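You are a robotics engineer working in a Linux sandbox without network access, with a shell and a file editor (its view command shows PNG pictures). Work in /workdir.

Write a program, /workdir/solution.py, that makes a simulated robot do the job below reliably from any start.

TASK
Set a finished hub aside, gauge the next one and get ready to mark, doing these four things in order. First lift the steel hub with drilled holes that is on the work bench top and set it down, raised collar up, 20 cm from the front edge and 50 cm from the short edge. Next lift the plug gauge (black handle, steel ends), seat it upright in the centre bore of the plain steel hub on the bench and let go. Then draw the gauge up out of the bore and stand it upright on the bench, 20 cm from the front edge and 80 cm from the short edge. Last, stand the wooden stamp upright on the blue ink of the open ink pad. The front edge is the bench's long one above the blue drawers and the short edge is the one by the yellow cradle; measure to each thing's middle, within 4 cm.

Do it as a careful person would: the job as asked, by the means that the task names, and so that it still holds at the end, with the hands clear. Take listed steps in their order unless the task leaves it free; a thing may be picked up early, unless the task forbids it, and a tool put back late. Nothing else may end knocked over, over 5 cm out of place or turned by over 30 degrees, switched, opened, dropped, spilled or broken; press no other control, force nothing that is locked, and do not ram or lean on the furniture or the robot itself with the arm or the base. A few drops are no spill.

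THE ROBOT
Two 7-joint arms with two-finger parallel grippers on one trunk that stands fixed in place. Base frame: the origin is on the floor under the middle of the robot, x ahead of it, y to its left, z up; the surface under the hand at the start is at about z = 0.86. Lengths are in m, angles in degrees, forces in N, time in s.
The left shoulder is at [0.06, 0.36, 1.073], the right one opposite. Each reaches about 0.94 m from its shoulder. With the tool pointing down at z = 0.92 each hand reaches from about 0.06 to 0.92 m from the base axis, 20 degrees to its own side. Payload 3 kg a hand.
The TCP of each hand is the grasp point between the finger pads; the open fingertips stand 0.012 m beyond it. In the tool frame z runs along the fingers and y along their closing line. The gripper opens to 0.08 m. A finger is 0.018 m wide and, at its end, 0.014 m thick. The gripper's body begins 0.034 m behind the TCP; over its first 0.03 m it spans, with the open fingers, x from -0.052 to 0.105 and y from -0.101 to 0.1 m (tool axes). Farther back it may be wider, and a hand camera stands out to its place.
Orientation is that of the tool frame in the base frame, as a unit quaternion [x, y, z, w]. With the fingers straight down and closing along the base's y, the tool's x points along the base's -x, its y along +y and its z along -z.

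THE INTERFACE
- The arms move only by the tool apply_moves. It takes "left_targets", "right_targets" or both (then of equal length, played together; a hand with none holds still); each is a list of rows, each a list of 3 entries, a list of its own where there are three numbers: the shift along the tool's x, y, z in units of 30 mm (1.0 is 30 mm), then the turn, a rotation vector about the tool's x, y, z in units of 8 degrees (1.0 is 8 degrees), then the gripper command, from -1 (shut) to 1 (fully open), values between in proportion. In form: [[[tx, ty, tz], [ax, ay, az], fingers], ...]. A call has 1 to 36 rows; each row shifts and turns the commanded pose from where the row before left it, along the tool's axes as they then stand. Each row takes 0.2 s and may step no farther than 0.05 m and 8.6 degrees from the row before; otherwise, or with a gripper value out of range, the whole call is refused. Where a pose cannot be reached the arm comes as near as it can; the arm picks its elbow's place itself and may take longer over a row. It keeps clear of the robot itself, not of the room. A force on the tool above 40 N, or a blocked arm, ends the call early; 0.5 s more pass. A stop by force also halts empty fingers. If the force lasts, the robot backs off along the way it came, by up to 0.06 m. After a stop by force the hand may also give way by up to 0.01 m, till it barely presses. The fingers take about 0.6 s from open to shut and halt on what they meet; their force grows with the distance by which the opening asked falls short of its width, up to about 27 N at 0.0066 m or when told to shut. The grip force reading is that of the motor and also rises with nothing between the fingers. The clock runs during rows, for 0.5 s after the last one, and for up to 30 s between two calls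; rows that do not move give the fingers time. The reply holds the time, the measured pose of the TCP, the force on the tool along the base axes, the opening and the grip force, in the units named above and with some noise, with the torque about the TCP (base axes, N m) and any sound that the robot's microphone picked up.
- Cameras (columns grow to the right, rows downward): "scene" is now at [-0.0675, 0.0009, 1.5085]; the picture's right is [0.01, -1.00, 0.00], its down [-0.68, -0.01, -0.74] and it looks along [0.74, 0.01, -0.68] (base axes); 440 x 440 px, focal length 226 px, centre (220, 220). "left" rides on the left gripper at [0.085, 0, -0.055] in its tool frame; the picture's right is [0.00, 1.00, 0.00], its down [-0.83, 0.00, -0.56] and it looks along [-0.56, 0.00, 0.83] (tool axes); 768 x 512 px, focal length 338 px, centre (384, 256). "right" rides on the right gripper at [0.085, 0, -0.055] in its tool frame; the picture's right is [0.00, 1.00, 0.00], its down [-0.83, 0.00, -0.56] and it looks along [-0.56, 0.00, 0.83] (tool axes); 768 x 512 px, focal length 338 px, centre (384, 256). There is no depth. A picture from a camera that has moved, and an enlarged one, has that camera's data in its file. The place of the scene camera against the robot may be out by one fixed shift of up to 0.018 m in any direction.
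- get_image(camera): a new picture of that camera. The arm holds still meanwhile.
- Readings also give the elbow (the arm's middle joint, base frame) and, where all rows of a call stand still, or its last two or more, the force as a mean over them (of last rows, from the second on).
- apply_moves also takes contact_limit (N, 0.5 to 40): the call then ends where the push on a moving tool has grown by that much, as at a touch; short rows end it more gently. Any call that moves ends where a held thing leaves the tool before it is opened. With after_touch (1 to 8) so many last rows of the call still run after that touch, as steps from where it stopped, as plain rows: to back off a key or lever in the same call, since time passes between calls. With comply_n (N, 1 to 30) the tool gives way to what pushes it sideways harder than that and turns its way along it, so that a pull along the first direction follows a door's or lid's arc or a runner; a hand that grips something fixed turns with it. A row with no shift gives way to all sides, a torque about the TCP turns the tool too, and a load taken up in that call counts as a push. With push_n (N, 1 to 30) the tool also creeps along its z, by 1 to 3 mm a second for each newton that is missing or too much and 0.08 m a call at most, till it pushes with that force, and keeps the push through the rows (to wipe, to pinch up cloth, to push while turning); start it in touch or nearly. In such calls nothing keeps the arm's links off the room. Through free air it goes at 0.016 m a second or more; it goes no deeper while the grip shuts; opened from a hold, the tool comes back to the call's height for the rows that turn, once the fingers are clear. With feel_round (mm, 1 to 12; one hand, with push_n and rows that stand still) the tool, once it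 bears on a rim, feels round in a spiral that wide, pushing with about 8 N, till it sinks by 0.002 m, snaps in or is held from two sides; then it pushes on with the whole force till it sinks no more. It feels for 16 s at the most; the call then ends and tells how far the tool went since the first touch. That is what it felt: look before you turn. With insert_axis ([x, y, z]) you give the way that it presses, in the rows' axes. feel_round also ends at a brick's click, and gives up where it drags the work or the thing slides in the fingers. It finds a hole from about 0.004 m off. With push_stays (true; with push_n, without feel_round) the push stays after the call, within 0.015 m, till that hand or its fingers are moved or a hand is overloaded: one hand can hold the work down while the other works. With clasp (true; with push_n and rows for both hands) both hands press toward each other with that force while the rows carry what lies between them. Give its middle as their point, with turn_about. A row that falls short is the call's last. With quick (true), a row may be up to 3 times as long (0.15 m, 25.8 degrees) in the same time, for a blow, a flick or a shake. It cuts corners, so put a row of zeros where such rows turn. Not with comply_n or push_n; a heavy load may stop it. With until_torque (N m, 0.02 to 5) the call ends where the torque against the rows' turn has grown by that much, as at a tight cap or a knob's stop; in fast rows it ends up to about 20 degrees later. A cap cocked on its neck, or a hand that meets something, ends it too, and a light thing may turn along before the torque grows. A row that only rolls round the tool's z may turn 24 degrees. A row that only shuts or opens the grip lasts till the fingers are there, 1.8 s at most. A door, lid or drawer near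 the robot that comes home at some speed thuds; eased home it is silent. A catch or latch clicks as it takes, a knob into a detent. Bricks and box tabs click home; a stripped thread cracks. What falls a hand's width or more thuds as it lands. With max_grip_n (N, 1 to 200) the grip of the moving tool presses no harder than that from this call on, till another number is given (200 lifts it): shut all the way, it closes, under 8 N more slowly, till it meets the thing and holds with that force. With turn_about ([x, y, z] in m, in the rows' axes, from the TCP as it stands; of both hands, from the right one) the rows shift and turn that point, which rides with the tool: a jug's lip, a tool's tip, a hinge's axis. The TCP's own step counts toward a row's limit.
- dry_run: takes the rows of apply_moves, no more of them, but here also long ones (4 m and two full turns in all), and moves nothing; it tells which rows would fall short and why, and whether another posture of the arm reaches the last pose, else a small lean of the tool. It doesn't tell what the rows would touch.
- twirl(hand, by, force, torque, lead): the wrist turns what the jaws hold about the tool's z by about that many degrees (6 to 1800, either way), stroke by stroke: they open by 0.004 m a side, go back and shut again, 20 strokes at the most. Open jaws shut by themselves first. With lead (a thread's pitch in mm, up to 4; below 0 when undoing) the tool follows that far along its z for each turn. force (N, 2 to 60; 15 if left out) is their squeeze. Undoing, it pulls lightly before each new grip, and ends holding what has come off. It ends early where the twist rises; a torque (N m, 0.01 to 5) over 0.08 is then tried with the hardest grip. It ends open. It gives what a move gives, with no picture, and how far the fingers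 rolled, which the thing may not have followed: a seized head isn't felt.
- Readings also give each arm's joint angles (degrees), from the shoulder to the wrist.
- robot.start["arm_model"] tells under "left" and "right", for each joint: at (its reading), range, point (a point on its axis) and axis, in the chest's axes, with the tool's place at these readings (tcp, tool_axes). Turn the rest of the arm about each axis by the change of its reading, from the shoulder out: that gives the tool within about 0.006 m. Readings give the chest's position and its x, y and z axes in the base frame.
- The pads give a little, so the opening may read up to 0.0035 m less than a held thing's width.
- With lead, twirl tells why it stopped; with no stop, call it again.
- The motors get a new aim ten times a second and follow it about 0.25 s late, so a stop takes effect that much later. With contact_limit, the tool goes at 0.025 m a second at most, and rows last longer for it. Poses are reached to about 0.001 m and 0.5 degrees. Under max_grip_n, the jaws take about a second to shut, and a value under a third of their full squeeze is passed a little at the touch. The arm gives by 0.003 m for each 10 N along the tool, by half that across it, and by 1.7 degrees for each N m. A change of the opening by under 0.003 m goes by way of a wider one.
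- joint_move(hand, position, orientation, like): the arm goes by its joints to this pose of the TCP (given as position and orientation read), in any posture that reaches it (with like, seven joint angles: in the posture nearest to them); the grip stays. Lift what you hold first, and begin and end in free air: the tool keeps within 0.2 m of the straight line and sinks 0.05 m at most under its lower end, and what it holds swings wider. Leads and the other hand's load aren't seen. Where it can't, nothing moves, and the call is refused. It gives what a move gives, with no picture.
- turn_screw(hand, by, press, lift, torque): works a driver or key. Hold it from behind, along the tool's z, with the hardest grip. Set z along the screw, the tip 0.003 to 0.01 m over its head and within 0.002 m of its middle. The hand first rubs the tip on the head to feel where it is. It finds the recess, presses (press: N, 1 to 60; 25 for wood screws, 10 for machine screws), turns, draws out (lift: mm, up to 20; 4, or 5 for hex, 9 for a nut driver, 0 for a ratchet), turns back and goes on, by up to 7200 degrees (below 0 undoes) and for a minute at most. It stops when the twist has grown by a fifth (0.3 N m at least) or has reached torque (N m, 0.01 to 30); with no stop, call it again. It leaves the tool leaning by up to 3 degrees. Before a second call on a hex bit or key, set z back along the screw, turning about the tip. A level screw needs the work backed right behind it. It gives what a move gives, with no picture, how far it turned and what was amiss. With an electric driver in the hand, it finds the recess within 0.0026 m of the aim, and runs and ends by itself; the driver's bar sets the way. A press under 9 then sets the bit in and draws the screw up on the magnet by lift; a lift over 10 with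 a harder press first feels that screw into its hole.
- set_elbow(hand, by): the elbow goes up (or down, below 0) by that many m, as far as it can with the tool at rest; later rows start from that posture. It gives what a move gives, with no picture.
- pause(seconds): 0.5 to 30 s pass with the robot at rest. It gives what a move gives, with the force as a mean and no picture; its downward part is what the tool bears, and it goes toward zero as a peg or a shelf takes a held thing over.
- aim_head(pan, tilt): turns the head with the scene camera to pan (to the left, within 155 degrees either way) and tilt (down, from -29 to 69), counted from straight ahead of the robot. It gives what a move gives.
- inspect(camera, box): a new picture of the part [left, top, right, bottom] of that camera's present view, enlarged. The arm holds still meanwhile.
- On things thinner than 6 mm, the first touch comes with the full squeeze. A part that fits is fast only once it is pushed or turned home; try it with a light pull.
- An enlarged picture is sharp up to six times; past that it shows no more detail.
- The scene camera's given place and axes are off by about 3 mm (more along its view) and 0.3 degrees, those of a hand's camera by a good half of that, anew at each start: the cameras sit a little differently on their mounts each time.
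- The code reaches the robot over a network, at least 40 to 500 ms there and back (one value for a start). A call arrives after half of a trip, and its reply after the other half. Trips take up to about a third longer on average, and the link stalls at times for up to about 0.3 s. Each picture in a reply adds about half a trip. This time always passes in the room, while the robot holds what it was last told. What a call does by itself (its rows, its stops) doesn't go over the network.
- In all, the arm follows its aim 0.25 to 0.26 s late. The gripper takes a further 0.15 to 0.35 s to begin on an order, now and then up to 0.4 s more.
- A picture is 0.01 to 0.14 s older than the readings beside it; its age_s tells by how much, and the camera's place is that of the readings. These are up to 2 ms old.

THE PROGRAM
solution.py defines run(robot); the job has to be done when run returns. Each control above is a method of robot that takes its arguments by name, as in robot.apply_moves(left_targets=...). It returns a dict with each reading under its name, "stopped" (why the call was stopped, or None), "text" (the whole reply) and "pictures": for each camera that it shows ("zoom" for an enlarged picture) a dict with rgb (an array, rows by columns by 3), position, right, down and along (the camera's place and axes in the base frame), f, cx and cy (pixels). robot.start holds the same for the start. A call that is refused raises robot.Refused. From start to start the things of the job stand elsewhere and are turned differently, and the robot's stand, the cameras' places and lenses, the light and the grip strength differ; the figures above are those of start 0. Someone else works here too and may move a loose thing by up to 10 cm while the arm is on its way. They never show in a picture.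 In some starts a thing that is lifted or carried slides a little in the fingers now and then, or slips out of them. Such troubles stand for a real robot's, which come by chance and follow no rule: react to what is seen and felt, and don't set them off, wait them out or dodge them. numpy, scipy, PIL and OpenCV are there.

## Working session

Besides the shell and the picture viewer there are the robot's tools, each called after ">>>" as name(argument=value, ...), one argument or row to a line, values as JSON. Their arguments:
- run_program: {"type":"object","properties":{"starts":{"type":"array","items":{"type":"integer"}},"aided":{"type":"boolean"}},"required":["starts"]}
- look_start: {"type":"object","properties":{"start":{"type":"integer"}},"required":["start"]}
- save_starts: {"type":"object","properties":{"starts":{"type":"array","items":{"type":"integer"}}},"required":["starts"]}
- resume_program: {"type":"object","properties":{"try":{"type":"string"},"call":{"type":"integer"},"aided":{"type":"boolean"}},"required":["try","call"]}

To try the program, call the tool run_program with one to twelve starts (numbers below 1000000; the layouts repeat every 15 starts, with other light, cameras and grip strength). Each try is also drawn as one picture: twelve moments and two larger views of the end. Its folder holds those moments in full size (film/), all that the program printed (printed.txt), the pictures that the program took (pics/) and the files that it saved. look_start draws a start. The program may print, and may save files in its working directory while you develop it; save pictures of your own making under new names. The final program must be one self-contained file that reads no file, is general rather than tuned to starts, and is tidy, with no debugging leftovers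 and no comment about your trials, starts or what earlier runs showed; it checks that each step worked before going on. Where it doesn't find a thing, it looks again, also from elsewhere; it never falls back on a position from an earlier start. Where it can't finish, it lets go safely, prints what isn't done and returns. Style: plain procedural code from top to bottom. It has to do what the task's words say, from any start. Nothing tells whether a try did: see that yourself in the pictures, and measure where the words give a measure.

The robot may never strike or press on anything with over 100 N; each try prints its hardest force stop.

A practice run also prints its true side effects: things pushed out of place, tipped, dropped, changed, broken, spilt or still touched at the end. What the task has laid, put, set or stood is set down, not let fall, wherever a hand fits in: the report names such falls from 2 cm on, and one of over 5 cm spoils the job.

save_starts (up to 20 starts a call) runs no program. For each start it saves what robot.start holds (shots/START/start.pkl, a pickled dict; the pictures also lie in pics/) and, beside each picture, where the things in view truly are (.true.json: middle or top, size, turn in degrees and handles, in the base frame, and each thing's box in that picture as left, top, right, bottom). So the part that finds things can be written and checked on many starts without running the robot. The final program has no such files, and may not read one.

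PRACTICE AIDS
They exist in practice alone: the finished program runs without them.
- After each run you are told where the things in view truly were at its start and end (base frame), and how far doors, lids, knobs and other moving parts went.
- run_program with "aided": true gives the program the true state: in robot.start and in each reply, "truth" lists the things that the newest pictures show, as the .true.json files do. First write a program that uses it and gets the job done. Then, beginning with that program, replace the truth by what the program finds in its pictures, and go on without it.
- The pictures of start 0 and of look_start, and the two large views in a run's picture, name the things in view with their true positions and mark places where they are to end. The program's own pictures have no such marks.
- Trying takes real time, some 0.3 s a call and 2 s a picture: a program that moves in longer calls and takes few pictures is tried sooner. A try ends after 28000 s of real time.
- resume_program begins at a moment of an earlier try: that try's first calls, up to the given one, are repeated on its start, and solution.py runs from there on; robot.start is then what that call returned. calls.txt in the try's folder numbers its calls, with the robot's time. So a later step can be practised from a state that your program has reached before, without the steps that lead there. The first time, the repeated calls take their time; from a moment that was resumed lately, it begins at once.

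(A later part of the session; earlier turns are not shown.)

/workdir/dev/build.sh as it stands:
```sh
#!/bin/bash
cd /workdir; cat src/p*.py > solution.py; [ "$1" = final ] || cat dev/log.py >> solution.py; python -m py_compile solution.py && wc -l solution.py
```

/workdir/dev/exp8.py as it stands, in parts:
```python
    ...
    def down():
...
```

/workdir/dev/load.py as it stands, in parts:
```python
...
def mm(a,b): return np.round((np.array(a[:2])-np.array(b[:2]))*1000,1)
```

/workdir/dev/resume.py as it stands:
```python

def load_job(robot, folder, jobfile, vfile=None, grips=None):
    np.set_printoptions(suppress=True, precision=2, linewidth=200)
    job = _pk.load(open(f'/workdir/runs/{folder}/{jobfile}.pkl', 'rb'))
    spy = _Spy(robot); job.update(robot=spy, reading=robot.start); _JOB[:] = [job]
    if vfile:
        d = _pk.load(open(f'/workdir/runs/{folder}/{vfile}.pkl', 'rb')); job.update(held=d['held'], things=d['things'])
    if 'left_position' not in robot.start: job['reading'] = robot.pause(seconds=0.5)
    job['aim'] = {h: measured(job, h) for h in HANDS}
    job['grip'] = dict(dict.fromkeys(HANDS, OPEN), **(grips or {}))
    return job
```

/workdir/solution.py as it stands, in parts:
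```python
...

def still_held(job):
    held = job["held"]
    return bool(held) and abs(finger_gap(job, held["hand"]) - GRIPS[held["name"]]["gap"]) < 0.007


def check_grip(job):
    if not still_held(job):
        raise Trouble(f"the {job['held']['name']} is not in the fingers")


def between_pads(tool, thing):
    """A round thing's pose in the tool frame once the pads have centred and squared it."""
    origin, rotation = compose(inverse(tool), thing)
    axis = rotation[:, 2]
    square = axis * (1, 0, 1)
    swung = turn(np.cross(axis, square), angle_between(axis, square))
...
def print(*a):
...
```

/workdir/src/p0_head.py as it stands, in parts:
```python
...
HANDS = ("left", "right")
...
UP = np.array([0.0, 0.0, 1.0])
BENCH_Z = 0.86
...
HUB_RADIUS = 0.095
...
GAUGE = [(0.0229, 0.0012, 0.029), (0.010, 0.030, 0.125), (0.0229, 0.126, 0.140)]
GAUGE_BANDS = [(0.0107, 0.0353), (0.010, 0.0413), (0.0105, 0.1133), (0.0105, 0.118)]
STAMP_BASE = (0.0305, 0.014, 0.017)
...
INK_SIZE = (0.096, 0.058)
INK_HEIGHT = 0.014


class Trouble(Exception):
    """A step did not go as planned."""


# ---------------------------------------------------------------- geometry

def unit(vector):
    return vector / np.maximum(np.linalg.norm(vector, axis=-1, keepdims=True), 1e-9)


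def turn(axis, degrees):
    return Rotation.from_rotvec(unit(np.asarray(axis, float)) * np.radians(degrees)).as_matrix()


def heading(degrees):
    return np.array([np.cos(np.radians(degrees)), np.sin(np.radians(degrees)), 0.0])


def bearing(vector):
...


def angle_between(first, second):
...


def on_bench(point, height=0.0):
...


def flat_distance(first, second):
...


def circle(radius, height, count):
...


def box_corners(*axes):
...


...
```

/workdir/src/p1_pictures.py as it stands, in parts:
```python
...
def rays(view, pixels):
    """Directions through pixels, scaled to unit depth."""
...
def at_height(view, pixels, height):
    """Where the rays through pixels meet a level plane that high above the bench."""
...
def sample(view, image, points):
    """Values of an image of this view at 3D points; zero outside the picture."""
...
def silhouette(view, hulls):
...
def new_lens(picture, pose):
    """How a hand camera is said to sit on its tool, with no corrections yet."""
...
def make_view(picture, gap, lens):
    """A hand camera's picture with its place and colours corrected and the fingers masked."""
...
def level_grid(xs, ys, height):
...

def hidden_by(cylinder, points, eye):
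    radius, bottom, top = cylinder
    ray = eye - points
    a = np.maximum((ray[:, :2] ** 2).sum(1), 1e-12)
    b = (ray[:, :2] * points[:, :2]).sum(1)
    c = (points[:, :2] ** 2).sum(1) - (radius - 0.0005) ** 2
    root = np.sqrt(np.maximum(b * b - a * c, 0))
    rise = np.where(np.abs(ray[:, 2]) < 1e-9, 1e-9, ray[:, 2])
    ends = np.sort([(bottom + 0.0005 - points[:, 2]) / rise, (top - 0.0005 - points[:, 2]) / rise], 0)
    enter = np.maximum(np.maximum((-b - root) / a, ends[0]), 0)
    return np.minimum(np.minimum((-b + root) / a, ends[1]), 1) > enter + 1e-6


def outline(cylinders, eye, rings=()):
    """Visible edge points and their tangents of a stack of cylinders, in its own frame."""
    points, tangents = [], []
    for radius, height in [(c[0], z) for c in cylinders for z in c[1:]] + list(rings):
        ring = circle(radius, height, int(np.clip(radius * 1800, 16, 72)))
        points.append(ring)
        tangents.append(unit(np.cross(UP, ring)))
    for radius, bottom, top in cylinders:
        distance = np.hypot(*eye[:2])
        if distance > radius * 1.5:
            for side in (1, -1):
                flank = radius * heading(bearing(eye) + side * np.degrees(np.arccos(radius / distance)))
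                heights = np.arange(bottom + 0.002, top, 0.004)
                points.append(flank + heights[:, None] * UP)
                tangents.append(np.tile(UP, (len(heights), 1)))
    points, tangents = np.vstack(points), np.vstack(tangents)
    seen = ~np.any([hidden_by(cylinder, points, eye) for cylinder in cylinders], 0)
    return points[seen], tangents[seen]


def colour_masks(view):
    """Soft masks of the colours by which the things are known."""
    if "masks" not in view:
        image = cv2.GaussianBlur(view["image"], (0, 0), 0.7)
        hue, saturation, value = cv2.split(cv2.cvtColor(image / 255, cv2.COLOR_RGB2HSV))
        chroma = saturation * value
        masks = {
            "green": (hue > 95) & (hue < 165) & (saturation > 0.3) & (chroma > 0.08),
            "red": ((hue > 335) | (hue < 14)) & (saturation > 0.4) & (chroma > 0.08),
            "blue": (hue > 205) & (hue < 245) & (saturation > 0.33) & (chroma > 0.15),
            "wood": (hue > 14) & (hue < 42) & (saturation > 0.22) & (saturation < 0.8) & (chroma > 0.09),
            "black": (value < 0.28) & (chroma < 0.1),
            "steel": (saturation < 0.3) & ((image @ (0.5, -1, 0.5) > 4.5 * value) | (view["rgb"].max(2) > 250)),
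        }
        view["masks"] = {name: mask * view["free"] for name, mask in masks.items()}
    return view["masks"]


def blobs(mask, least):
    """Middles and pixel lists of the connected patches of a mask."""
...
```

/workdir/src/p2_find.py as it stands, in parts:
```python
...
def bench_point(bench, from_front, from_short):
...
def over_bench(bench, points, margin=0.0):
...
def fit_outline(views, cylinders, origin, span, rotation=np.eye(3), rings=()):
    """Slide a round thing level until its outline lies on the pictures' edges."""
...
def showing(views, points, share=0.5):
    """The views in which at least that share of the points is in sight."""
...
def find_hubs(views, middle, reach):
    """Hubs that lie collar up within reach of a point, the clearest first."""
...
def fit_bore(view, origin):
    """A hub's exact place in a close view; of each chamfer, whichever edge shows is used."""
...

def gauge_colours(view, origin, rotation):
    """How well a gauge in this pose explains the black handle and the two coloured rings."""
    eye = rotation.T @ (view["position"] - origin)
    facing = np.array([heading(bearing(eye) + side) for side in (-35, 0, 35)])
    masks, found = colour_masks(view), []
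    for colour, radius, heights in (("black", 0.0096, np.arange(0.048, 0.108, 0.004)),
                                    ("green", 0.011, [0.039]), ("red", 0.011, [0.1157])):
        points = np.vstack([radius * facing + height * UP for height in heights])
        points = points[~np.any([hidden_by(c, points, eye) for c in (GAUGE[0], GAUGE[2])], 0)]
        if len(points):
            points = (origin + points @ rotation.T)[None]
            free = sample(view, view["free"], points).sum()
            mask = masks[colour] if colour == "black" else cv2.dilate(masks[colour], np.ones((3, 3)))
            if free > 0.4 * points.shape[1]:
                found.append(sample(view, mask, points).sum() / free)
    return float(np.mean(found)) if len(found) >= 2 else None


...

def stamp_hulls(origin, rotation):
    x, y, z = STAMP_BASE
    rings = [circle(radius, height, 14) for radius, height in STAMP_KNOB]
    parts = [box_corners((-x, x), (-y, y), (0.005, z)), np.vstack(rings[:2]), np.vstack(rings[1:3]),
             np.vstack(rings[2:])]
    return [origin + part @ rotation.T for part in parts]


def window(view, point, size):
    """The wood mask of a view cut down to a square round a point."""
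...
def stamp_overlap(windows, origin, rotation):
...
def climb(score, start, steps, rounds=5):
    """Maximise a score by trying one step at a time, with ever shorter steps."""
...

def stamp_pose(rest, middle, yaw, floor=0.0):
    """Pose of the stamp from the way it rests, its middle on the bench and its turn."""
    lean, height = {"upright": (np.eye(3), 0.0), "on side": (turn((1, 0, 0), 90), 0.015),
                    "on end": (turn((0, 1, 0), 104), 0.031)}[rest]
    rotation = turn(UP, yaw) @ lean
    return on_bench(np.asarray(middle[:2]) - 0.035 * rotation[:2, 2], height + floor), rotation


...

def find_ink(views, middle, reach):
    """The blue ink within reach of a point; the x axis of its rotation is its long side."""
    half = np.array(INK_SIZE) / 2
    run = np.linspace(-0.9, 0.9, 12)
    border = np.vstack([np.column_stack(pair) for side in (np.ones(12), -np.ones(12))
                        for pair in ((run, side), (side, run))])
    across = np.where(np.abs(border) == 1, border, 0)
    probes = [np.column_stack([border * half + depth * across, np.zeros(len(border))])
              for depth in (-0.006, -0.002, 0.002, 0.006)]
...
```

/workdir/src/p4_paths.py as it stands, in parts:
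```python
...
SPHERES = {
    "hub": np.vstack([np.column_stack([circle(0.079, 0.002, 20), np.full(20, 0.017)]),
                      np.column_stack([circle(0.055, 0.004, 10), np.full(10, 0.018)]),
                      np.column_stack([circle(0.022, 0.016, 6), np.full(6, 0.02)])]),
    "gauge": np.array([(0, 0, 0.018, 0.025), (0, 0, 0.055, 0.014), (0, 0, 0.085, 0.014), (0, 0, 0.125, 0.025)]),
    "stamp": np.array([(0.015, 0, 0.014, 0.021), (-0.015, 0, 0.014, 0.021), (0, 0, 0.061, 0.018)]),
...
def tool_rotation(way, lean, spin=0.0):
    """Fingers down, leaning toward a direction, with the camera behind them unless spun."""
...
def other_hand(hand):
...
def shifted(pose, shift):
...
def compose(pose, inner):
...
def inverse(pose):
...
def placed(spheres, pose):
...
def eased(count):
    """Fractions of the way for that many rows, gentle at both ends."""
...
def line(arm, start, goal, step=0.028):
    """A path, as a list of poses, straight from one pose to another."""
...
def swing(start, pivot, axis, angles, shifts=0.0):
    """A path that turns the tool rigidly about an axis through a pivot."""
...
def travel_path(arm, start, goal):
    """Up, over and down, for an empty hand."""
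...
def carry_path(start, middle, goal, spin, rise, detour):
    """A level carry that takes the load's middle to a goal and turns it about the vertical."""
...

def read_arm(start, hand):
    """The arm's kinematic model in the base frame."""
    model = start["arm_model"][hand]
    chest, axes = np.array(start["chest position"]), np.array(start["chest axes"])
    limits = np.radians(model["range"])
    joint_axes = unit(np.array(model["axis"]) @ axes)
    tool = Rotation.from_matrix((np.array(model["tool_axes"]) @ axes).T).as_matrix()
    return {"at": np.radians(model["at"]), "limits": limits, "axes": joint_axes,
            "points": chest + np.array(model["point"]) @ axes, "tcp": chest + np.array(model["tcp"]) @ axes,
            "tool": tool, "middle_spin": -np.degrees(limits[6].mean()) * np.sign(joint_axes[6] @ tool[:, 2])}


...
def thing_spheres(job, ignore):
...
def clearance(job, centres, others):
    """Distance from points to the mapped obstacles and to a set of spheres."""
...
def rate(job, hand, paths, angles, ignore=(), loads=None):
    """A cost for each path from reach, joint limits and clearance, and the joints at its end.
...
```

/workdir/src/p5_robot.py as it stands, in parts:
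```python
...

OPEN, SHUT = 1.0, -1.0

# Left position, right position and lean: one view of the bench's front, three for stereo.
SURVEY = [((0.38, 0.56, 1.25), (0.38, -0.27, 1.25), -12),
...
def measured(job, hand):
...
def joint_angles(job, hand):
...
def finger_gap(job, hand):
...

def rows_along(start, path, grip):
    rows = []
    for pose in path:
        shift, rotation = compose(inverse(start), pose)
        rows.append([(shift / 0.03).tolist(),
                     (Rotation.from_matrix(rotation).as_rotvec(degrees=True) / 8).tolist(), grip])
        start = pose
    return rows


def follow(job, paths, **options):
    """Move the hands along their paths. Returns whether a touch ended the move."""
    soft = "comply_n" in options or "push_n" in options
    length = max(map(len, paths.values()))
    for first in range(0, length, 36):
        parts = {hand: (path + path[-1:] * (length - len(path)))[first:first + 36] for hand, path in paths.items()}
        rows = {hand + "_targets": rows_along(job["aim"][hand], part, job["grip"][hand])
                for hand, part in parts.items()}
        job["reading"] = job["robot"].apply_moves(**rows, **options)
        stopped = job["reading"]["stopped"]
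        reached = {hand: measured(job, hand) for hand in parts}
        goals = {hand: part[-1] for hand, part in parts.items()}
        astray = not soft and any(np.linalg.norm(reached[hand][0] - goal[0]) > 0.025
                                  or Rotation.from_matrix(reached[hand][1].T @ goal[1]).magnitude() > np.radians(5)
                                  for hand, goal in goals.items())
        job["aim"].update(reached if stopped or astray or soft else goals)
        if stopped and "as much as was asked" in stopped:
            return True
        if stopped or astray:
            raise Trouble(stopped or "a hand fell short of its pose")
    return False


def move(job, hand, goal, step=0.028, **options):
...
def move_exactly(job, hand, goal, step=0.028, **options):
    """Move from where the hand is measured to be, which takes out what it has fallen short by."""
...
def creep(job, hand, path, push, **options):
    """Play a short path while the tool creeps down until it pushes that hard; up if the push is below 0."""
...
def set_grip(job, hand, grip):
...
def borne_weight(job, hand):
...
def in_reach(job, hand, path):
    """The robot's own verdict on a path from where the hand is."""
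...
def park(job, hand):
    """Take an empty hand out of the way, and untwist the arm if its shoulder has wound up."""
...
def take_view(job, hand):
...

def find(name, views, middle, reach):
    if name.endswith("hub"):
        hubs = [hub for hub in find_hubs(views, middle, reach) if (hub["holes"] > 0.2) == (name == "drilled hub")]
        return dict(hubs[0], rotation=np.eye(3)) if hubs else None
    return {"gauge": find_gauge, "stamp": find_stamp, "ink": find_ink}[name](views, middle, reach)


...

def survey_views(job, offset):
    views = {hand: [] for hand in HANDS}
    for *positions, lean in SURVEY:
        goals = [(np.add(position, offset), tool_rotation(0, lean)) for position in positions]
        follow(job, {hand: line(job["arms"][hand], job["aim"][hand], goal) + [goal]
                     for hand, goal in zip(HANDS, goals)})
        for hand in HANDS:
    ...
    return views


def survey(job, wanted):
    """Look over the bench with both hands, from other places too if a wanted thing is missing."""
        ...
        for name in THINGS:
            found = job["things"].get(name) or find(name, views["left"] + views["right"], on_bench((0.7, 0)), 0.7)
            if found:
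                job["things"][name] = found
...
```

```bash
cd /workdir && python3 - <<'EOF'
p='src/p0_head.py'; s=open(p).read()
s=s.replace('''INK_HEIGHT = 0.014
''','''INK_HEIGHT = 0.014

# The heights on which a thing's foot and its top may rest once it has been dropped.
ON_BENCH = [(0.0, 0.0)]
FLOORS = {"gauge": list(itertools.product((0.0, 0.007, 0.014, 0.021, 0.028, 0.034), repeat=2)),
          "stamp": list(itertools.product((0.0, INK_HEIGHT), repeat=2))}

OPEN, SHUT = 1.0, -1.0

# Where each thing is gripped, the gap and the command that hold it, the leans of the hand by
# preference, and the push that tells that the thing is down. The hub is too heavy for the pads,
# so the fingers are spread inside its bore, where their backs bite harder.
GRIPS = {
    "drilled hub": {"height": 0.030, "gap": 0.014, "hold": OPEN, "leans": (0, 5, 10, 16), "touch": 12},
    "gauge": {"height": 0.131, "gap": 0.046, "hold": SHUT, "leans": (20, 12, 30, 40, 50, 58), "touch": 5},
    "stamp": {"height": 0.059, "gap": 0.031, "hold": SHUT, "leans": (15, 0, 30, 45), "touch": 3},
}
''')
s=s.replace('''def heading(degrees):''','''def turn_onto(first, second):
    return turn(np.cross(first, second), angle_between(first, second))


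def heading(degrees):''')
open(p,'w').write(s)

p='src/p1_pictures.py'; s=open(p).read()
i=s.index('def hidden_by(');j=s.index('def outline(')
s=s[:i]+'''def hidden_by(cylinder, points, eye):
    radius, bottom, top = cylinder
    ray = eye - points
    a = np.maximum((ray[..., :2] ** 2).sum(-1), 1e-12)
    b = (ray[..., :2] * points[..., :2]).sum(-1)
    c = (points[..., :2] ** 2).sum(-1) - (radius - 0.0005) ** 2
    root = np.sqrt(np.maximum(b * b - a * c, 0))
    rise = np.where(np.abs(ray[..., 2]) < 1e-9, 1e-9, ray[..., 2])
    ends = np.sort([(bottom + 0.0005 - points[..., 2]) / rise, (top - 0.0005 - points[..., 2]) / rise], 0)
    enter = np.maximum(np.maximum((-b - root) / a, ends[0]), 0)
    return np.minimum(np.minimum((-b + root) / a, ends[1]), 1) > enter + 1e-6


'''+s[j:]
open(p,'w').write(s)

p='src/p2_find.py'; s=open(p).read()
i=s.index('def gauge_colours(');j=s.index('def stamp_hulls(')
s=s[:i]+'''def gauge_colours(views, origins, axes):
    """How well gauges in these poses explain the black handle and the two coloured rings."""
    facing = np.array([heading(side) for side in (-35, 0, 35)])
    total, count = np.zeros(len(axes)), np.zeros(len(axes))
    for view in views:
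        offsets = view["position"] - origins
        sideways = unit(np.cross(axes, offsets))
        frames = np.stack([np.cross(sideways, axes), sideways, axes], 1)
        eyes = offsets[:, None] @ frames.transpose(0, 2, 1)
        shares, shown = [], []
        for colour, heights in (("black", np.arange(0.048, 0.108, 0.006)), ("green", [0.0385]), ("red", [0.1157])):
            points = np.vstack([0.0105 * facing + height * UP for height in heights])
            seen = ~(hidden_by(GAUGE[0], points, eyes) | hidden_by(GAUGE[2], points, eyes))
            points = origins[:, None] + points @ frames
            free = (sample(view, view["free"], points) * seen).sum(1)
            mask = colour_masks(view)[colour if colour == "black" else "near " + colour]
            shown.append(free > 0.4 * seen.sum(1))
            shares.append(shown[-1] * (sample(view, mask, points) * seen).sum(1) / np.maximum(free, 1e-6))
        telling = np.sum(shown, 0) >= 2
        total += telling * np.sum(shares, 0) / np.maximum(np.sum(shown, 0), 1)
        count += telling
    return total / np.maximum(count, min(len(views), 2))


def gauge_rests(floors):
    """Rows of the two floors, the green ring's height and the axis, for each way of resting."""
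    rests = [(foot, top, foot + 0.0385, *UP) for foot, top in floors if foot == top]
    for (foot, top), way in itertools.product(floors, range(0, 360, 4)):
        axis = unit(0.11 * heading(way) + (top - foot) * UP)
        rests.append((foot, top, foot + GAUGE[0][0] + 0.02 * axis[2], *axis))
    return np.array(rests)


def find_gauge(views, middle, reach, floors):
    """The gauge, standing or lying, within reach of a point; it is traced from its green ring."""
    rests = gauge_rests(floors)
    axes, guesses = rests[:, 3:], []
    favour = 0.05 * (rests[:, :2].sum(1) == 0) + 0.05 * (axes[:, 2] == 1)
    for view in views:
        for pixel, patch in blobs(colour_masks(view)["green"], 3):
            toward_eye = unit(np.cross(np.cross(axes, -rays(view, pixel)), axes))
            rings = at_height(view, pixel, rests[:, 2:3] + 0.007 * toward_eye[:, 2:]) - 0.007 * toward_eye
            width = np.ptp(patch, axis=0).max() * np.linalg.norm(rings[0] - view["position"]) / view["f"]
            if flat_distance(rings[0], middle) > reach + 0.04 or width > 0.05:
                continue
            origins = rings - 0.0385 * axes
            likely = np.flatnonzero(gauge_colours([view], origins, axes) > 0.5)
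            if len(likely):
                fits = gauge_colours(views, origins[likely], axes[likely]) + favour[likely]
                guesses += [(fits[i], origins[likely[i]], likely[i]) for i in np.argsort(-fits)[:4]]
    best, tried = None, []
    for _, origin, rest in sorted(guesses, key=lambda guess: -guess[0]):
        if len(tried) == 10 or any(flat_distance(origin, place) < 0.01 and rest == other for place, other in tried):
            continue
        tried.append((origin, rest))
        rotation = turn_onto(UP, axes[rest])
        usable = showing(views, origin + np.outer(np.arange(0, 0.14, 0.01), axes[rest]), 0.6)
        if usable:
            origin, edges = fit_outline(usable, GAUGE, origin, 0.012, rotation, GAUGE_BANDS)
            colours = gauge_colours(views, origin[None], axes[rest, None])[0]
            score = (edges + colours + favour[rest] / 2) * min(len(usable), 2) / min(len(views), 2)
            if colours > 0.5 and edges > 0.15 and (best is None or score > best["score"]):
                best = {"origin": origin, "rotation": rotation, "floors": [tuple(rests[rest, :2])], "score": score}
    return best


'''+s[j:]
i=s.index('def stamp_pose(');j=s.index('def find_ink(')
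s=s[:i]+'''def stamp_pose(rest, floor, middle, yaw):
    """Pose of the stamp from the way it rests, its middle on the bench and its turn."""
    foot, top = floor
    slope = np.degrees((top - foot) / 0.05)
    lean, height = {"upright": (np.eye(3), 0.0), "on side": (turn((1, 0, 0), 88 - slope), STAMP_BASE[1]),
                    "on end": (turn((0, 1, 0), 107 - slope), 0.034)}[rest]
    rotation = turn(UP, yaw) @ lean
    return on_bench(np.asarray(middle[:2]) - 0.035 * rotation[:2, 2], height + foot), rotation


def find_stamp(views, middle, reach, floors):
    """The stamp, standing or lying, within reach of a point; its outline is fitted to wood colour."""
    rests = [("upright", floor, 180, 0.05) for floor in floors if floor[0] == floor[1]]
    rests += [(rest, floor, 360, 0.0) for rest in ("on side", "on end") for floor in floors]
    best, tried = None, []
    for view in views:
        wood = cv2.morphologyEx(colour_masks(view)["wood"], cv2.MORPH_CLOSE, np.ones((5, 5)))
        for pixel, patch in blobs(wood, 60):
            spot = at_height(view, pixel, floors[0][0] + 0.028)
            scale = (spot - view["position"]) @ view["along"] / view["f"]
            if (flat_distance(spot, middle) > reach + 0.02 or not 0.0006 < len(patch) * scale ** 2 < 0.007
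                    or np.ptp(patch, axis=0).max() * scale > 0.15
                    or any(flat_distance(spot, other) < 0.02 for other in tried)):
                continue
            tried.append(spot)
            usable = showing(views, spot + circle(0.025, 0.0, 8), 0.7) or [view]
            usable = sorted(usable, key=lambda v: np.linalg.norm(v["position"] - spot))[:4]
            windows = [window(other, spot, 0.085) for other in usable]
            for rest, floor, yaws, favour in rests:
                def score(x):
                    return stamp_overlap(windows, *stamp_pose(rest, floor, x[:2], x[2])) + favour

                starts = sorted(([*spot[:2], yaw] for yaw in range(0, yaws, 30)), key=score)[-2:]
                if score(starts[1]) < 0.3:
                    continue
                x, value = max((climb(score, x, (0.008, 0.008, 16)) for x in starts), key=lambda fit: fit[1])
                if value > 0.55 and (best is None or value > best["score"]):
                    origin, rotation = stamp_pose(rest, floor, x[:2], x[2])
                    best = {"origin": origin, "rotation": rotation, "floors": [floor], "score": value}
    return best


'''+s[j:]
open(p,'w').write(s)

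p='src/p1_pictures.py'; s=open(p).read()
s=s.replace('''        view["masks"] = {name: mask * view["free"] for name, mask in masks.items()}
''','''        for colour in ("green", "red"):
            masks["near " + colour] = ndimage.maximum_filter(masks[colour], 3)
        view["masks"] = {name: mask * view["free"] for name, mask in masks.items()}
''')
open(p,'w').write(s)

p='src/p5_robot.py'; s=open(p).read()
s=s.replace("OPEN, SHUT = 1.0, -1.0\n\n","")
s=s.replace('''def rows_along(''','''def still_held(job):
    hand, grip = job["held"]["hand"], GRIPS[job["held"]["name"]]
    squeezing = grip["hold"] == OPEN or job["reading"][hand + "_grip_force"] > 5
    return squeezing and abs(finger_gap(job, hand) - grip["gap"]) < 0.007


def check_grip(job):
    if job["held"] and not still_held(job):
        job["reading"] = job["robot"].pause(seconds=1.0)
        if not still_held(job):
            name, job["held"] = job["held"]["name"], None
            raise Trouble(f"the {name} is not in the fingers")


def rows_along(''')
s=s.replace('''        if stopped and "as much''','''        check_grip(job)
        if stopped and "as much''')
i=s.index('def find(');j=s.index('def survey_views(')
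s=s[:i]+'''def find(name, views, middle, reach, floors):
    if name.endswith("hub"):
        hubs = [hub for hub in find_hubs(views, middle, reach) if (hub["holes"] > 0.2) == (name == "drilled hub")]
        return dict(hubs[0], rotation=np.eye(3)) if hubs else None
    if name == "ink":
        return find_ink(views, middle, reach)
    return (find_gauge if name == "gauge" else find_stamp)(views, middle, reach, floors)


def find_again(job, name, view):
    """Find a thing anew in a view; returns how far it is from where it was thought to be."""
    known = job["things"][name]
    found = find(name, [view], known["origin"], 0.14, known.get("floors", ON_BENCH))
    if found is None:
        raise Trouble(f"the {name} is not in sight where it was")
    job["things"][name] = found
    return flat_distance(found["origin"], known["origin"])


'''+s[j:]
s=s.replace('''            found = job["things"].get(name) or find(name, views["left"] + views["right"], on_bench((0.7, 0)), 0.7)
''','''            floors = FLOORS.get(name) if name in job["handled"] else ON_BENCH
            found = job["things"].get(name) or find(name, views["left"] + views["right"], on_bench((0.7, 0)), 0.7, floors)
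''')
open(p,'w').write(s)

p='src/p4_paths.py'; s=open(p).read()
s=s.replace('''def read_arm(''','''def raising_path(start, thing, spin):
    """A path that tips a lying thing upright over the edge of its foot and turns it about the vertical."""
    origin, axis = thing[0], thing[1][:, 2]
    hinge = unit(np.cross(axis, UP))
    edge = origin + 0.023 * np.cross(axis, hinge)
    path = []
    for share in eased(int(np.hypot(100, spin) / 3.5)):
        turned = turn(UP, share * spin) @ turn(hinge, share * angle_between(axis, UP))
        path.append((edge + turned @ (start[0] - edge) + 0.01 * min(3 * share, 1) * UP, turned @ start[1]))
    return path


def read_arm(''')
open(p,'w').write(s)
EOF
cat > src/p6_plans.py <<'EOF'


# ---------------------------------------------------------------- choosing grasps and routes

OVER_COLLAR = 0.047

# Extra height and sideways detour of a carry.
ROUTES = [(0, 0), (0, 0.07), (0, -0.07), (0, 0.15), (0, -0.15), (0.035, 0), (0.08, 0), (0.15, 0)]


def thing_pose(job, name):
    return job["things"][name]["origin"], job["things"][name]["rotation"]


def upright(job, name):
    return job["things"][name]["rotation"][2, 2] > 0.9


def grip_point(job, name):
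    origin, rotation = thing_pose(job, name)
    return origin + GRIPS[name]["height"] * rotation[:, 2]


def beneath(job, name):
    """The things on or in which a thing may be resting."""
    origin, rotation = thing_pose(job, name)
    if name.endswith("hub") or (upright(job, name) and origin[2] < BENCH_Z + 0.003 and name == "stamp"):
        return []
    return [other for other in ("drilled hub", "plain hub", "ink") if other in job["things"]
            and min(flat_distance(end, job["things"][other]["origin"])
                    for end in (origin, grip_point(job, name))) < HUB_RADIUS + 0.015]


def backed_off(pose):
    """The pose from which the hand comes at a grasp, and from which it sees the thing."""
    lean = angle_between(pose[1][:, 2], -UP)
    return shifted(pose, -(0.08 + lean / 700) * pose[1][:, 2])


def grasp_options(job, hand, name):
    """Grasps of a thing, each with a cost. A lying one is gripped from its top end."""
    origin, rotation = thing_pose(job, name)
    if upright(job, name):
        radial, leans = bearing(origin - job["arms"][hand]["points"][0]), GRIPS[name]["leans"]
        tools = [(tool_rotation(radial + way, lean), abs(way) / 60 + 4 * abs(lean - leans[0]) / np.ptp(leans))
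                 for way, lean in itertools.product(range(-105, 106, 15), leans)]
    else:
        tools = [(tool_rotation(bearing(-rotation[:, 2]), lean, spin), abs(lean - 40) / 20)
                 for lean, spin in itertools.product(range(0, 51, 10), (0, 180))]
    point = grip_point(job, name)
    return [{"hand": hand, "grasp": (point, tool), "middle": origin, "cost": cost,
             "held": compose(inverse((point, tool)), (origin, rotation))} for tool, cost in tools]


def cheapest(options, costs):
    for option, cost in zip(options, costs):
        option["cost"] += cost
    return sorted([option for option in options if option["cost"] < 100], key=lambda option: option["cost"])


def best_grasps(job, hand, name):
    arm = job["arms"][hand]
    options = grasp_options(job, hand, name)
    for option in options:
        hover = backed_off(option["grasp"])
        option["approach"] = travel_path(arm, job["aim"][hand], hover) + line(arm, hover, option["grasp"])
    costs, angles = rate(job, hand, [option["approach"] for option in options], joint_angles(job, hand),
                         [name, *beneath(job, name)])
    return cheapest([dict(option, angles=end) for option, end in zip(options, angles)], costs)


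def rate_routes(job, name, routes, ignore):
    if not routes:
        return []
    loads = np.array([placed(SPHERES[name.split()[-1]], route["held"]) for route in routes])
    costs, _ = rate(job, routes[0]["hand"], [route["carry"] + route["ending"] for route in routes],
                    np.array([route["angles"] for route in routes]), [name, *beneath(job, name), *ignore], loads)
    return cheapest(routes, costs)


def best_carries(job, name, starts, target):
    """Routes from some starts to above a target, cheapest first.

    A target has its place, the things that it lies on or in, the height from which to set down,
    and for a thing that is to be aligned, the direction of its long side.
    """
    routes = []
    height = max(target["place"][2] + target["above"], BENCH_Z + OVER_COLLAR * bool(beneath(job, name)))
    for start in starts:
        spins = [(spin, abs(spin) / 60) for spin in range(-120, 121, 20)]
        if "along" in target:
            square = target["along"] - bearing((start["grasp"][1] @ start["held"][1])[:, 0])
            spins = [(spin + off, abs(spin) / 120 + abs(off) / 8) for spin in (square % 180, square % 180 - 180)
                     for off in (0, -12, 12)]
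        for (spin, cost), (extra, detour) in itertools.product(spins, ROUTES):
            path = carry_path(start["grasp"], start["middle"], target["place"] + target["above"] * UP,
                              spin, max(height - start["middle"][2], 0) + extra, detour)
            routes.append(dict(start, carry=path, ending=[shifted(path[-1], -target["above"] * UP)] * 2,
                               cost=start["cost"] + cost + 40 * extra + 6 * abs(detour)))
    return rate_routes(job, name, routes, target["on"])


def best_raisings(job, name, starts):
    """Ways to tip a lying thing upright from some starts, cheapest first."""
    routes = []
    for start, spin in itertools.product(starts, range(-180, 181, 20)):
        path = raising_path(start["grasp"], thing_pose(job, name), spin)
        routes.append(dict(start, spin=spin, carry=path, ending=[shifted(path[-1], -0.015 * UP)] * 2,
                           cost=start["cost"] + abs(spin) / 60))
    return rate_routes(job, name, routes, [])


def plan_transfer(job, name, target):
    """The best hand, grasp and route that take a thing to a target or, if it lies, raise it; or None."""
    plans, standing = [], upright(job, name)
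    for hand in HANDS:
        ends = [grip_point(job, name)] + [target["place"]] * standing
        if max(flat_distance(end, job["arms"][hand]["points"][0]) for end in ends) < 0.95:
            grasps = best_grasps(job, hand, name)
            if standing:
                routes = best_carries(job, name, grasps[:6], target) or best_carries(job, name, grasps[6:30], target)
            else:
                routes = best_raisings(job, name, grasps)
            plans += list({id(route["grasp"]): route for route in routes[::-1]}.values())
    for plan in sorted(plans, key=lambda plan: plan["cost"])[:12]:
        park(job, other_hand(plan["hand"]))
        if in_reach(job, plan["hand"], plan["approach"] + plan["carry"] + plan["ending"]):
            return plan
    return None


def bench_target(job, name, wish, reach):
    """A target on the bench, near a wished place, where a thing has room."""
    steps = np.linspace(-reach, reach, 15)
    spots = level_grid(wish[0] + steps, wish[1] + steps, 0.0).reshape(-1, 3)
    away = np.linalg.norm((spots - wish)[:, :2], axis=1)
    spheres = SPHERES[name.split()[-1]]
    room = (clearance(job, spots[:, None] + spheres[:, :3], thing_spheres(job, [name])) - spheres[:, 3]).min(1)
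    merit = np.minimum(room, min(reach, 0.05)) - 0.4 * away - (away > reach + 1e-6) - ~over_bench(job["bench"], spots, 0.08)
    return {"place": spots[np.argmax(merit)], "on": [], "above": 0.054 if name.endswith("hub") else 0.026}
EOF
cat > src/p7_steps.py <<'EOF'


# ---------------------------------------------------------------- handling

def between_pads(tool, thing):
    """A round thing's pose in the tool frame once the pads have centred and squared it."""
    origin, rotation = compose(inverse(tool), thing)
    swung = turn_onto(rotation[:, 2], rotation[:, 2] * (1, 0, 1))
    return (swung @ origin) * (1, 0, 1), swung @ rotation


def held_pose(job):
    return compose(job["aim"][job["held"]["hand"]], job["held"]["pose"])


def close_in(job, name, plan):
    """Come at a thing, looking at it twice on the way, and grip it. False if it has been moved."""
    hand, hover = plan["hand"], backed_off(plan["grasp"])
    planned_axis = thing_pose(job, name)[1][:, 2]
    follow(job, {hand: travel_path(job["arms"][hand], job["aim"][hand], hover) + [hover]})
    for share in (0.45, 0.0):
        find_again(job, name, take_view(job, hand))
        grasp = (grip_point(job, name), plan["grasp"][1])
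        if (flat_distance(grasp[0], plan["grasp"][0]) > 0.015
                or angle_between(thing_pose(job, name)[1][:, 2], planned_axis) > 12):
            move(job, hand, hover)
            return False
        if share:
            move_exactly(job, hand, shifted(grasp, share * (hover[0] - plan["grasp"][0])), 0.015)
    set_grip(job, hand, -GRIPS[name]["hold"])
    job["handled"].add(name)
    if move_exactly(job, hand, grasp, 0.006, contact_limit=8):
        raise Trouble(f"the fingers met something on their way to the {name}")
    job["held"] = {"hand": hand, "name": name, "pose": between_pads(measured(job, hand), thing_pose(job, name))}
    set_grip(job, hand, GRIPS[name]["hold"])
    return True


def pick_up(job, name, target_of):
    """Grip a thing so that the hand can take it to its target; a lying one is stood up first.

    Returns that hand.
    """
    for _ in range(6):
        plan = plan_transfer(job, name, target_of())
        if plan is None:
            raise Trouble(f"no clear way to move the {name}")
        if close_in(job, name, plan):
            hand = plan["hand"]
            if upright(job, name):
                return hand
            follow(job, {hand: raising_path(job["aim"][hand], held_pose(job), plan["spin"])})
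            check_standing(job, hand, name, put_aside(job), 0.05)
    raise Trouble(f"the {name} does not stay in place")


def carry(job, target, short=0.0):
    """Take the held thing to just above a target, or that far short of it."""
    hand, name = job["held"]["hand"], job["held"]["name"]
    start = {"hand": hand, "grasp": job["aim"][hand], "angles": joint_angles(job, hand),
             "held": job["held"]["pose"], "middle": held_pose(job)[0], "cost": 0.0}
    for route in best_carries(job, name, [start], target)[:8]:
        if in_reach(job, hand, route["carry"] + route["ending"]):
            path = [pose for pose in route["carry"] if flat_distance(pose[0], route["carry"][-1][0]) >= short]
            follow(job, {hand: path + path[-1:]})
            return
    raise Trouble(f"no clear way to carry the {name}")


def look_at_held(job):
    """Measure how the gauge or the stamp sits in the fingers; gives the view with it masked."""
    hand, name = job["held"]["hand"], job["held"]["name"]
    view = take_view(job, hand)
    fit, hulls = (fit_held_gauge, gauge_hulls) if name == "gauge" else (fit_held_stamp, stamp_hulls)
    pose, score = fit(view, *compose(view["pose"], job["held"]["pose"]))
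    if score < 0.25:
        raise Trouble(f"the {name} is not seen in the fingers")
    job["held"]["pose"] = compose(inverse(view["pose"]), pose)
    covered = cv2.dilate(silhouette(view, hulls(*pose)), np.ones((9, 9)))
    view = make_view(view["picture"], view["gap"], job["lens"][hand])
    view["free"] *= 1 - covered
    return view


def standing_at(job, place, spin=0.0):
    """The tool's pose in which the held thing stands upright at a place."""
    rotation = held_pose(job)[1]
    return compose((place, turn(UP, spin) @ turn_onto(rotation[:, 2], UP) @ rotation), inverse(job["held"]["pose"]))


def lower(job, place):
    """Lower the held thing onto a place until it is borne. Returns how far above it that was."""
    hand, name = job["held"]["hand"], job["held"]["name"]
    for _ in range(2):
        if not move(job, hand, standing_at(job, place - 0.014 * UP), 0.003, contact_limit=GRIPS[name]["touch"]):
            raise Trouble(f"nothing bears the {name}")
        if held_pose(job)[0][2] < place[2] + 0.012:
            break
    return held_pose(job)[0][2] - place[2]


def set_down(job, target, spin=0.0):
    """Level the held thing above a target, lower it until it is borne, and let go."""
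    hand, name = job["held"]["hand"], job["held"]["name"]
    move(job, hand, standing_at(job, target["place"] + target["above"] * UP, spin), 0.01)
    if lower(job, target["place"]) > 0.018:
        raise Trouble(f"the {name} met something on its way down")
    let_go(job, hand)


def put_aside(job):
    """Stand the held thing on the nearest free part of the bench. Returns that place."""
    target = bench_target(job, job["held"]["name"], held_pose(job)[0], 0.21)
    carry(job, target)
    set_down(job, target)
    return target["place"]


def let_go(job, hand):
    """Release the grip and draw the hand back, so that it sees what it has left."""
    held, job["held"] = job["held"], None
    if held:
        set_grip(job, hand, -GRIPS[held["name"]]["hold"])
        follow(job, {hand: [job["aim"][hand]] * 2})
    move(job, hand, shifted(backed_off(job["aim"][hand]), 0.015 * UP), 0.01)
    set_grip(job, hand, OPEN)


def check_standing(job, hand, name, place, tolerance):
    """Look whether a thing that was let go stands at a place. Returns the view."""
    floor = place[2] - BENCH_Z
    job["things"][name] = {"origin": place, "rotation": np.eye(3), "floors": [(floor, floor)]}
    view = take_view(job, hand)
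    if find_again(job, name, view) > tolerance or not upright(job, name):
        raise Trouble(f"the {name} does not stand where it should")
    return view


# ---------------------------------------------------------------- the four steps

SAFE_PULL = 15.0


def set_hub_aside(job):
    def target_of():
        return bench_target(job, "drilled hub", bench_point(job["bench"], 0.2, 0.5), 0.02)

    hand = pick_up(job, "drilled hub", target_of)
    target = target_of()
    move(job, hand, shifted(job["aim"][hand], target["above"] * UP), 0.005)
    if borne_weight(job, hand) < 22:
        raise Trouble("the hub does not hang on the hand")
    carry(job, target)
    set_down(job, target)
    check_standing(job, hand, "drilled hub", target["place"], 0.018)


def bore_target(job):
    return {"place": job["things"]["plain hub"]["origin"], "on": ["plain hub"], "above": OVER_COLLAR}


def plug_height(job):
    return held_pose(job)[0][2] - BENCH_Z


def in_bore(job):
    """Whether the held gauge's plug is inside the plain hub's bore."""
    hub = job["things"].get("plain hub")
    return bool(hub) and plug_height(job) < 0.031 and flat_distance(held_pose(job)[0], hub["origin"]) < 0.015


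def rocking(job):
    """A path that rocks the held gauge round a narrow cone about its foot, which undoes a wedge."""
    foot = held_pose(job)[0]
    level = standing_at(job, foot)
    leans = 1.5 * np.sqrt(np.sin(np.linspace(0, np.pi, 20)[1:-1]))
    return [swing(level, foot, heading(60 * index), [lean])[0] for index, lean in enumerate(leans)] + [level]


def draw_up(job, hand):
    """Raise the gauge above the collar, out of the bore with no more pull than the pads can bear."""
    pull, wedged = 7.0, False
    for _ in range(12):
        if not in_bore(job):
            move(job, hand, standing_at(job, on_bench(held_pose(job)[0], OVER_COLLAR)), 0.008)
            return
        before = plug_height(job)
        if wedged:
            creep(job, hand, rocking(job), 2 - pull)
        else:
            creep(job, hand, [job["aim"][hand]] * 6, -pull, comply_n=1)
        spare = SAFE_PULL + job["reading"][hand + "_wrist_force"][2]
        stalled = plug_height(job) - before < 0.004
        wedged = stalled and spare < 3 and not wedged
        if stalled:
            pull = float(np.clip(pull + spare, 5, SAFE_PULL))
    raise Trouble("the gauge sticks in the bore")


def stand_gauge(job, wish, reach):
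    """Lift the gauge, from the bore or the bench, and stand it on the bench near a wished place."""
    hand = pick_up(job, "gauge", lambda: bench_target(job, "gauge", wish, reach))
    target = bench_target(job, "gauge", wish, reach)
    if in_bore(job):
        draw_up(job, hand)
    carry(job, target)
    look_at_held(job)
    set_down(job, target)
    check_standing(job, hand, "gauge", target["place"], 0.018)


def look_at_bore(job, hand):
    """Hold the gauge beside the plain hub's collar and measure both. Returns the bore's place."""
    for _ in range(4):
        target = bore_target(job)
        if flat_distance(held_pose(job)[0], target["place"]) > 0.1:
            carry(job, target, 0.08)
        side, fingers = job["aim"][hand][1][:, 1], job["aim"][hand][1][:, 2]
        aside = 0.066 * side * np.sign(side @ (held_pose(job)[0] - target["place"]))
        place = target["place"] + target["above"] * UP + aside - 0.085 * fingers * (1, 1, 0)
        move(job, hand, standing_at(job, place), 0.012)
        view = look_at_held(job)
        if find_again(job, "plain hub", view) < 0.03:
            return fit_bore(view, job["things"]["plain hub"]["origin"])
    raise Trouble("the plain hub does not stay in place")


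def try_bore(job, hand, place):
    """Lower the gauge into the bore, taken to be at that place, rocking it in where it wedges."""
    for height in (0.042, 0.038):
        if move_exactly(job, hand, standing_at(job, place + height * UP), 0.012, contact_limit=4):
            return
    move(job, hand, shifted(job["aim"][hand], -0.044 * UP), 0.003, contact_limit=8, comply_n=1)
    for _ in range(4):
        if in_bore(job) and plug_height(job) > 0.003:
            creep(job, hand, rocking(job), 10)


def gauge_the_hub(job):
    if upright(job, "gauge") and plan_transfer(job, "gauge", bore_target(job)) is None:
        stand_gauge(job, bench_point(job["bench"], 0.33, 0.82), 0.07)
    hand = pick_up(job, "gauge", lambda: bore_target(job))
    draw_up(job, hand)
    for radius, first in ((0.0015, 0), (0.0015, 60), (0.003, 30)):
        bore = look_at_bore(job, hand)
        draw_up(job, hand)
        for nudge in [np.zeros(3)] + [radius * heading(first + way) for way in (0, 120, 240)]:
            try_bore(job, hand, bore + nudge)
            height = plug_height(job)
            if height <= 0.003:
                let_go(job, hand)
                check_standing(job, hand, "gauge", bore, 0.005)
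                return
            draw_up(job, hand)
            if not 0.031 < height < 0.037:
                break
    raise Trouble("the gauge does not go into the bore")


def put_gauge_back(job):
    stand_gauge(job, bench_point(job["bench"], 0.2, 0.8), 0.02)


def ink_target(job):
    origin, rotation = thing_pose(job, "ink")
    return {"place": origin, "on": ["ink"], "above": 0.018, "along": bearing(rotation[:, 0])}


def ink_the_stamp(job):
    hand = pick_up(job, "stamp", lambda: ink_target(job))
    for _ in range(4):
        carry(job, ink_target(job))
        moved = find_again(job, "ink", look_at_held(job))
        target = ink_target(job)
        askew = (target["along"] - bearing(held_pose(job)[1][:, 0]) + 90) % 180 - 90
        if moved < 0.02 and abs(askew) < 25:
            break
    else:
        raise Trouble("the ink pad does not stay in place")
    set_down(job, target, askew - np.clip(askew, -10, 10))
    find_again(job, "ink", check_standing(job, hand, "stamp", target["place"], 0.03))
    origin, rotation = compose(inverse(thing_pose(job, "ink")), thing_pose(job, "stamp"))
    corners = origin + (box_corners((-1, 1), (-1, 1), (0,)) * STAMP_BASE) @ rotation.T
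    if np.any(np.abs(corners[:, :2]) > np.array(INK_SIZE) / 2):
        raise Trouble("the stamp is not wholly on the ink")


def clear_hands(job):
    """Set down whatever is held, open the fingers and take the hands away."""
    for put_down in (put_aside, lambda job: lower(job, on_bench(held_pose(job)[0]))):
        try:
            if job["held"] and not (job["held"]["name"] == "gauge" and in_bore(job)):
                put_down(job)
        except (Trouble, job["robot"].Refused) as trouble:
            print("While setting down:", trouble)
    for hand in sorted(HANDS, key=lambda hand: not job["held"] or job["held"]["hand"] != hand):
        try:
            if job["held"] or job["grip"][hand] == SHUT or job["aim"][hand][0][2] < BENCH_Z + 0.16:
                let_go(job, hand)
            park(job, hand)
        except (Trouble, job["robot"].Refused) as trouble:
            print("While drawing back:", trouble)


STEPS = [("set the drilled hub aside", set_hub_aside, ["drilled hub"]),
         ("seat the gauge in the plain hub", gauge_the_hub, ["gauge", "plain hub"]),
         ("stand the gauge on the bench", put_gauge_back, ["gauge"]),
         ("stand the stamp on the ink", ink_the_stamp, ["stamp", "ink"])]


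def run(robot):
    start = robot.start
    job = {"robot": robot, "reading": start, "held": None, "things": {}, "handled": set(),
           "grip": dict.fromkeys(HANDS, OPEN), "arms": {hand: read_arm(start, hand) for hand in HANDS}}
    job["aim"] = {hand: (measured(job, hand)[0], job["arms"][hand]["tool"]) for hand in HANDS}
    job["lens"] = {hand: new_lens(start["pictures"][hand], job["aim"][hand]) for hand in HANDS}
    for number, (label, step, needed) in enumerate(STEPS):
        for attempt in range(6):
            try:
                if attempt or any(name not in job["things"] for name in needed):
                    survey(job, needed)
                step(job)
                break
            except (Trouble, robot.Refused) as trouble:
                print(f"Trying to {label}: {trouble}")
                clear_hands(job)
        else:
            print("Not done:", "; ".join(label for label, _, _ in STEPS[number:]))
            return
    clear_hands(job)
    print("All four steps are done.")
EOF
sed -i 's/put_gauge_back, \["gauge"\]/put_gauge_back, ["gauge", "plain hub"]/' src/p7_steps.py
sed -i "s/    job\['aim'\] = {h: measured/    job.setdefault('handled', {'gauge', 'stamp'})\n    job['aim'] = {h: measured/" dev/resume.py
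dev/build.sh && python3 -m pyflakes solution.py 2>/dev/null | head; cat > dev/t20.py <<'EOF'
exec(open('/workdir/dev/load.py').read())
for s in range(15):
    try: V,truth,lens=survey_views(s)
    except FileNotFoundError: continue
    V=V[0]+V[1]; T={t['name']:t for t in truth if 'centre' in t} if isinstance(truth,list) else truth
    out=[]
    for name,k in (('gauge','bore plug gauge'),('stamp','rubber stamp')):
        for fl in (ON_BENCH,FLOORS[name]):
            t0=time.time(); f=find(name,V,on_bench((0.7,0)),0.7,fl)
            out.append(f"{name[0]} {mm(f['origin'],T[k]['centre'])} z{f['origin'][2]-BENCH_Z:.3f} up{f['rotation'][2,2]:.0f} {f['score']:.2f} {time.time()-t0:.1f}s" if f else 'NONE')
    print(s,' | '.join(out),flush=True)
EOF
python3 dev/t20.py
```

```text
1712 solution.py
0 g [ 3.1 -0.2] z0.000 up1 1.44 1.5s | g [ 3.1 -0.2] z0.000 up1 1.44 1.8s | s [ 1.3 -0.9] z0.000 up1 1.02 0.7s | s [ 1.3 -0.9] z0.000 up1 1.02 1.8s
1 g [-1.7  1.3] z0.000 up1 1.44 1.1s | g [-1.7  1.3] z0.000 up1 1.44 1.7s | s [-2.1  0.8] z0.000 up1 1.01 0.8s | s [-2.1  0.8] z0.000 up1 1.01 2.5s
2 g [-3.3  0.1] z0.000 up1 1.42 1.5s | g [-3.3  0.1] z0.000 up1 1.42 2.7s | s [-1.1  0.5] z0.000 up1 0.99 0.5s | s [-2.1  0.5] z0.014 up1 1.01 1.8s
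3 g [-1.   0.4] z0.000 up1 1.38 1.3s | g [-1.   0.4] z0.000 up1 1.38 2.2s | s [-0.5 -0.2] z0.000 up1 1.02 0.5s | s [-0.5 -0.2] z0.000 up1 1.02 1.7s
4 g [0.5 0.1] z0.000 up1 1.43 1.5s | g [0.5 0.1] z0.000 up1 1.43 2.1s | s [-0.5 -0.4] z0.000 up1 1.02 0.8s | s [-0.5 -0.4] z0.000 up1 1.02 2.8s
5 g [-1.3 -0.7] z0.000 up1 1.39 1.4s | g [-1.3 -0.7] z0.000 up1 1.39 1.8s | s [-0.8 -1.6] z0.000 up1 0.98 0.8s | s [-0.8 -1.6] z0.000 up1 0.98 2.4s
6 g [-1.4  0.1] z0.000 up1 1.44 1.2s | g [-1.4  0.1] z0.000 up1 1.44 1.7s | s [0.1 1.1] z0.000 up1 1.02 0.5s | s [0.1 1.1] z0.000 up1 1.02 1.4s
7 g [ 0.4 -1.2] z0.000 up1 1.42 1.3s | g [ 0.4 -1.2] z0.000 up1 1.42 1.9s | s [2.3 0.9] z0.000 up1 1.00 1.3s | s [2.3 0.9] z0.000 up1 1.00 4.1s
8 g [-0.   0.5] z0.000 up1 1.46 1.1s | g [-0.   0.5] z0.000 up1 1.46 1.4s | s [ 0.3 -0.1] z0.000 up1 0.96 1.4s | s [ 0.3 -0.1] z0.000 up1 0.96 5.1s
9 g [-0.5 -0.5] z0.000 up1 1.40 1.1s | g [-0.5 -0.5] z0.000 up1 1.40 1.9s | s [0.  0.5] z0.000 up1 1.00 0.8s | s [0.  0.5] z0.000 up1 1.00 2.6s
10 g [ 1.1 -1.3] z0.000 up1 1.46 1.4s | g [ 1.1 -1.3] z0.000 up1 1.46 3.6s | s [ 0.4 -1.2] z0.000 up1 0.98 1.9s | s [ 0.4 -1.2] z0.000 up1 0.98 4.7s
11 g [ 1.  -0.8] z0.000 up1 1.45 1.6s | g [ 1.  -0.8] z0.000 up1 1.45 2.9s | s [0.1 0.7] z0.000 up1 1.02 0.5s | s [0.1 0.7] z0.000 up1 1.02 1.4s
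12 g [-0.6 -1. ] z0.000 up1 1.53 1.2s | g [-0.6 -1. ] z0.000 up1 1.53 1.6s | s [-0.5 -0.5] z0.000 up1 1.03 0.5s | s [-0.5 -0.5] z0.000 up1 1.03 1.5s
13 g [-0.5  1.5] z0.000 up1 1.46 1.3s | g [-0.5  1.5] z0.000 up1 1.46 2.1s | s [0.5 1.9] z0.000 up1 1.01 0.8s | s [0.5 1.9] z0.000 up1 1.01 2.4s
14 g [-2.1  0.8] z0.000 up1 1.45 1.1s | g [-2.1  0.8] z0.000 up1 1.45 1.8s | s [-0.2  0.8] z0.000 up1 0.98 0.8s | s [-0.2  0.8] z0.000 up1 0.98 2.9s
```

```bash
cd /workdir && python3 - <<'EOF'
p='src/p2_find.py'; s=open(p).read()
s=s.replace('''key=lambda v: np.linalg.norm(v["position"] - spot))[:4]''','''key=lambda v: np.linalg.norm(v["position"] - spot))[:6]''')
s=s.replace('''    rests = [("upright", floor, 180, 0.05) for floor in floors if floor[0] == floor[1]]
    rests += [(rest, floor, 360, 0.0) for rest in ("on side", "on end") for floor in floors]
''','''    rests = [("upright", floor, 180, 0.05 - 2 * floor[0]) for floor in floors if floor[0] == floor[1]]
    rests += [(rest, floor, 360, -sum(floor)) for rest in ("on side", "on end") for floor in floors]
''')
open(p,'w').write(s)
p='src/p6_plans.py'; s=open(p).read()
s=s.replace('''    origin, rotation = thing_pose(job, name)
    if name.endswith("hub") or (upright(job, name) and origin[2] < BENCH_Z + 0.003 and name == "stamp"):
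        return []
    return [other for other in ("drilled hub", "plain hub", "ink") if other in job["things"]
            and min(flat_distance(end, job["things"][other]["origin"])
                    for end in (origin, grip_point(job, name))) < HUB_RADIUS + 0.015]
''','''    ends = (job["things"][name]["origin"], grip_point(job, name))
    return [other for other in ("drilled hub", "plain hub", "ink") if other in job["things"] and other != name
            and min(flat_distance(end, job["things"][other]["origin"]) for end in ends) < HUB_RADIUS + 0.015]
''')
s=s.replace('''    height = max(target["place"][2] + target["above"], BENCH_Z + OVER_COLLAR * bool(beneath(job, name)))
''','''    on_hub = any(other.endswith("hub") for other in beneath(job, name))
    height = max(target["place"][2] + target["above"], BENCH_Z + OVER_COLLAR * on_hub)
''')
open(p,'w').write(s)
EOF
python3 dev/t20.py | awk -F'|' '{print $4}' | tr '\n' ' '; dev/build.sh
```

```text
 s [ 1.3 -0.9] z0.000 up1 1.02 4.6s  s [-2.1  0.8] z0.000 up1 1.01 2.8s  s [-1.1  0.5] z0.000 up1 0.99 1.6s  s [-0.5 -0.2] z0.000 up1 1.02 1.5s  s [-0.5 -0.4] z0.000 up1 1.02 3.0s  s [-0.8 -1.6] z0.000 up1 0.98 3.4s  s [0.1 1.1] z0.000 up1 1.02 3.3s  s [2.3 0.9] z0.000 up1 1.00 5.3s  s [ 0.3 -0.1] z0.000 up1 0.96 5.5s  s [0.  0.5] z0.000 up1 1.00 4.6s  s [ 0.4 -1.2] z0.000 up1 0.98 5.9s  s [0.1 0.7] z0.000 up1 1.02 1.7s  s [-0.5 -0.5] z0.000 up1 1.03 1.7s  s [0.5 1.9] z0.000 up1 1.01 5.4s  s [-0.2  0.8] z0.000 up1 0.98 5.9s 1710 solution.py
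```

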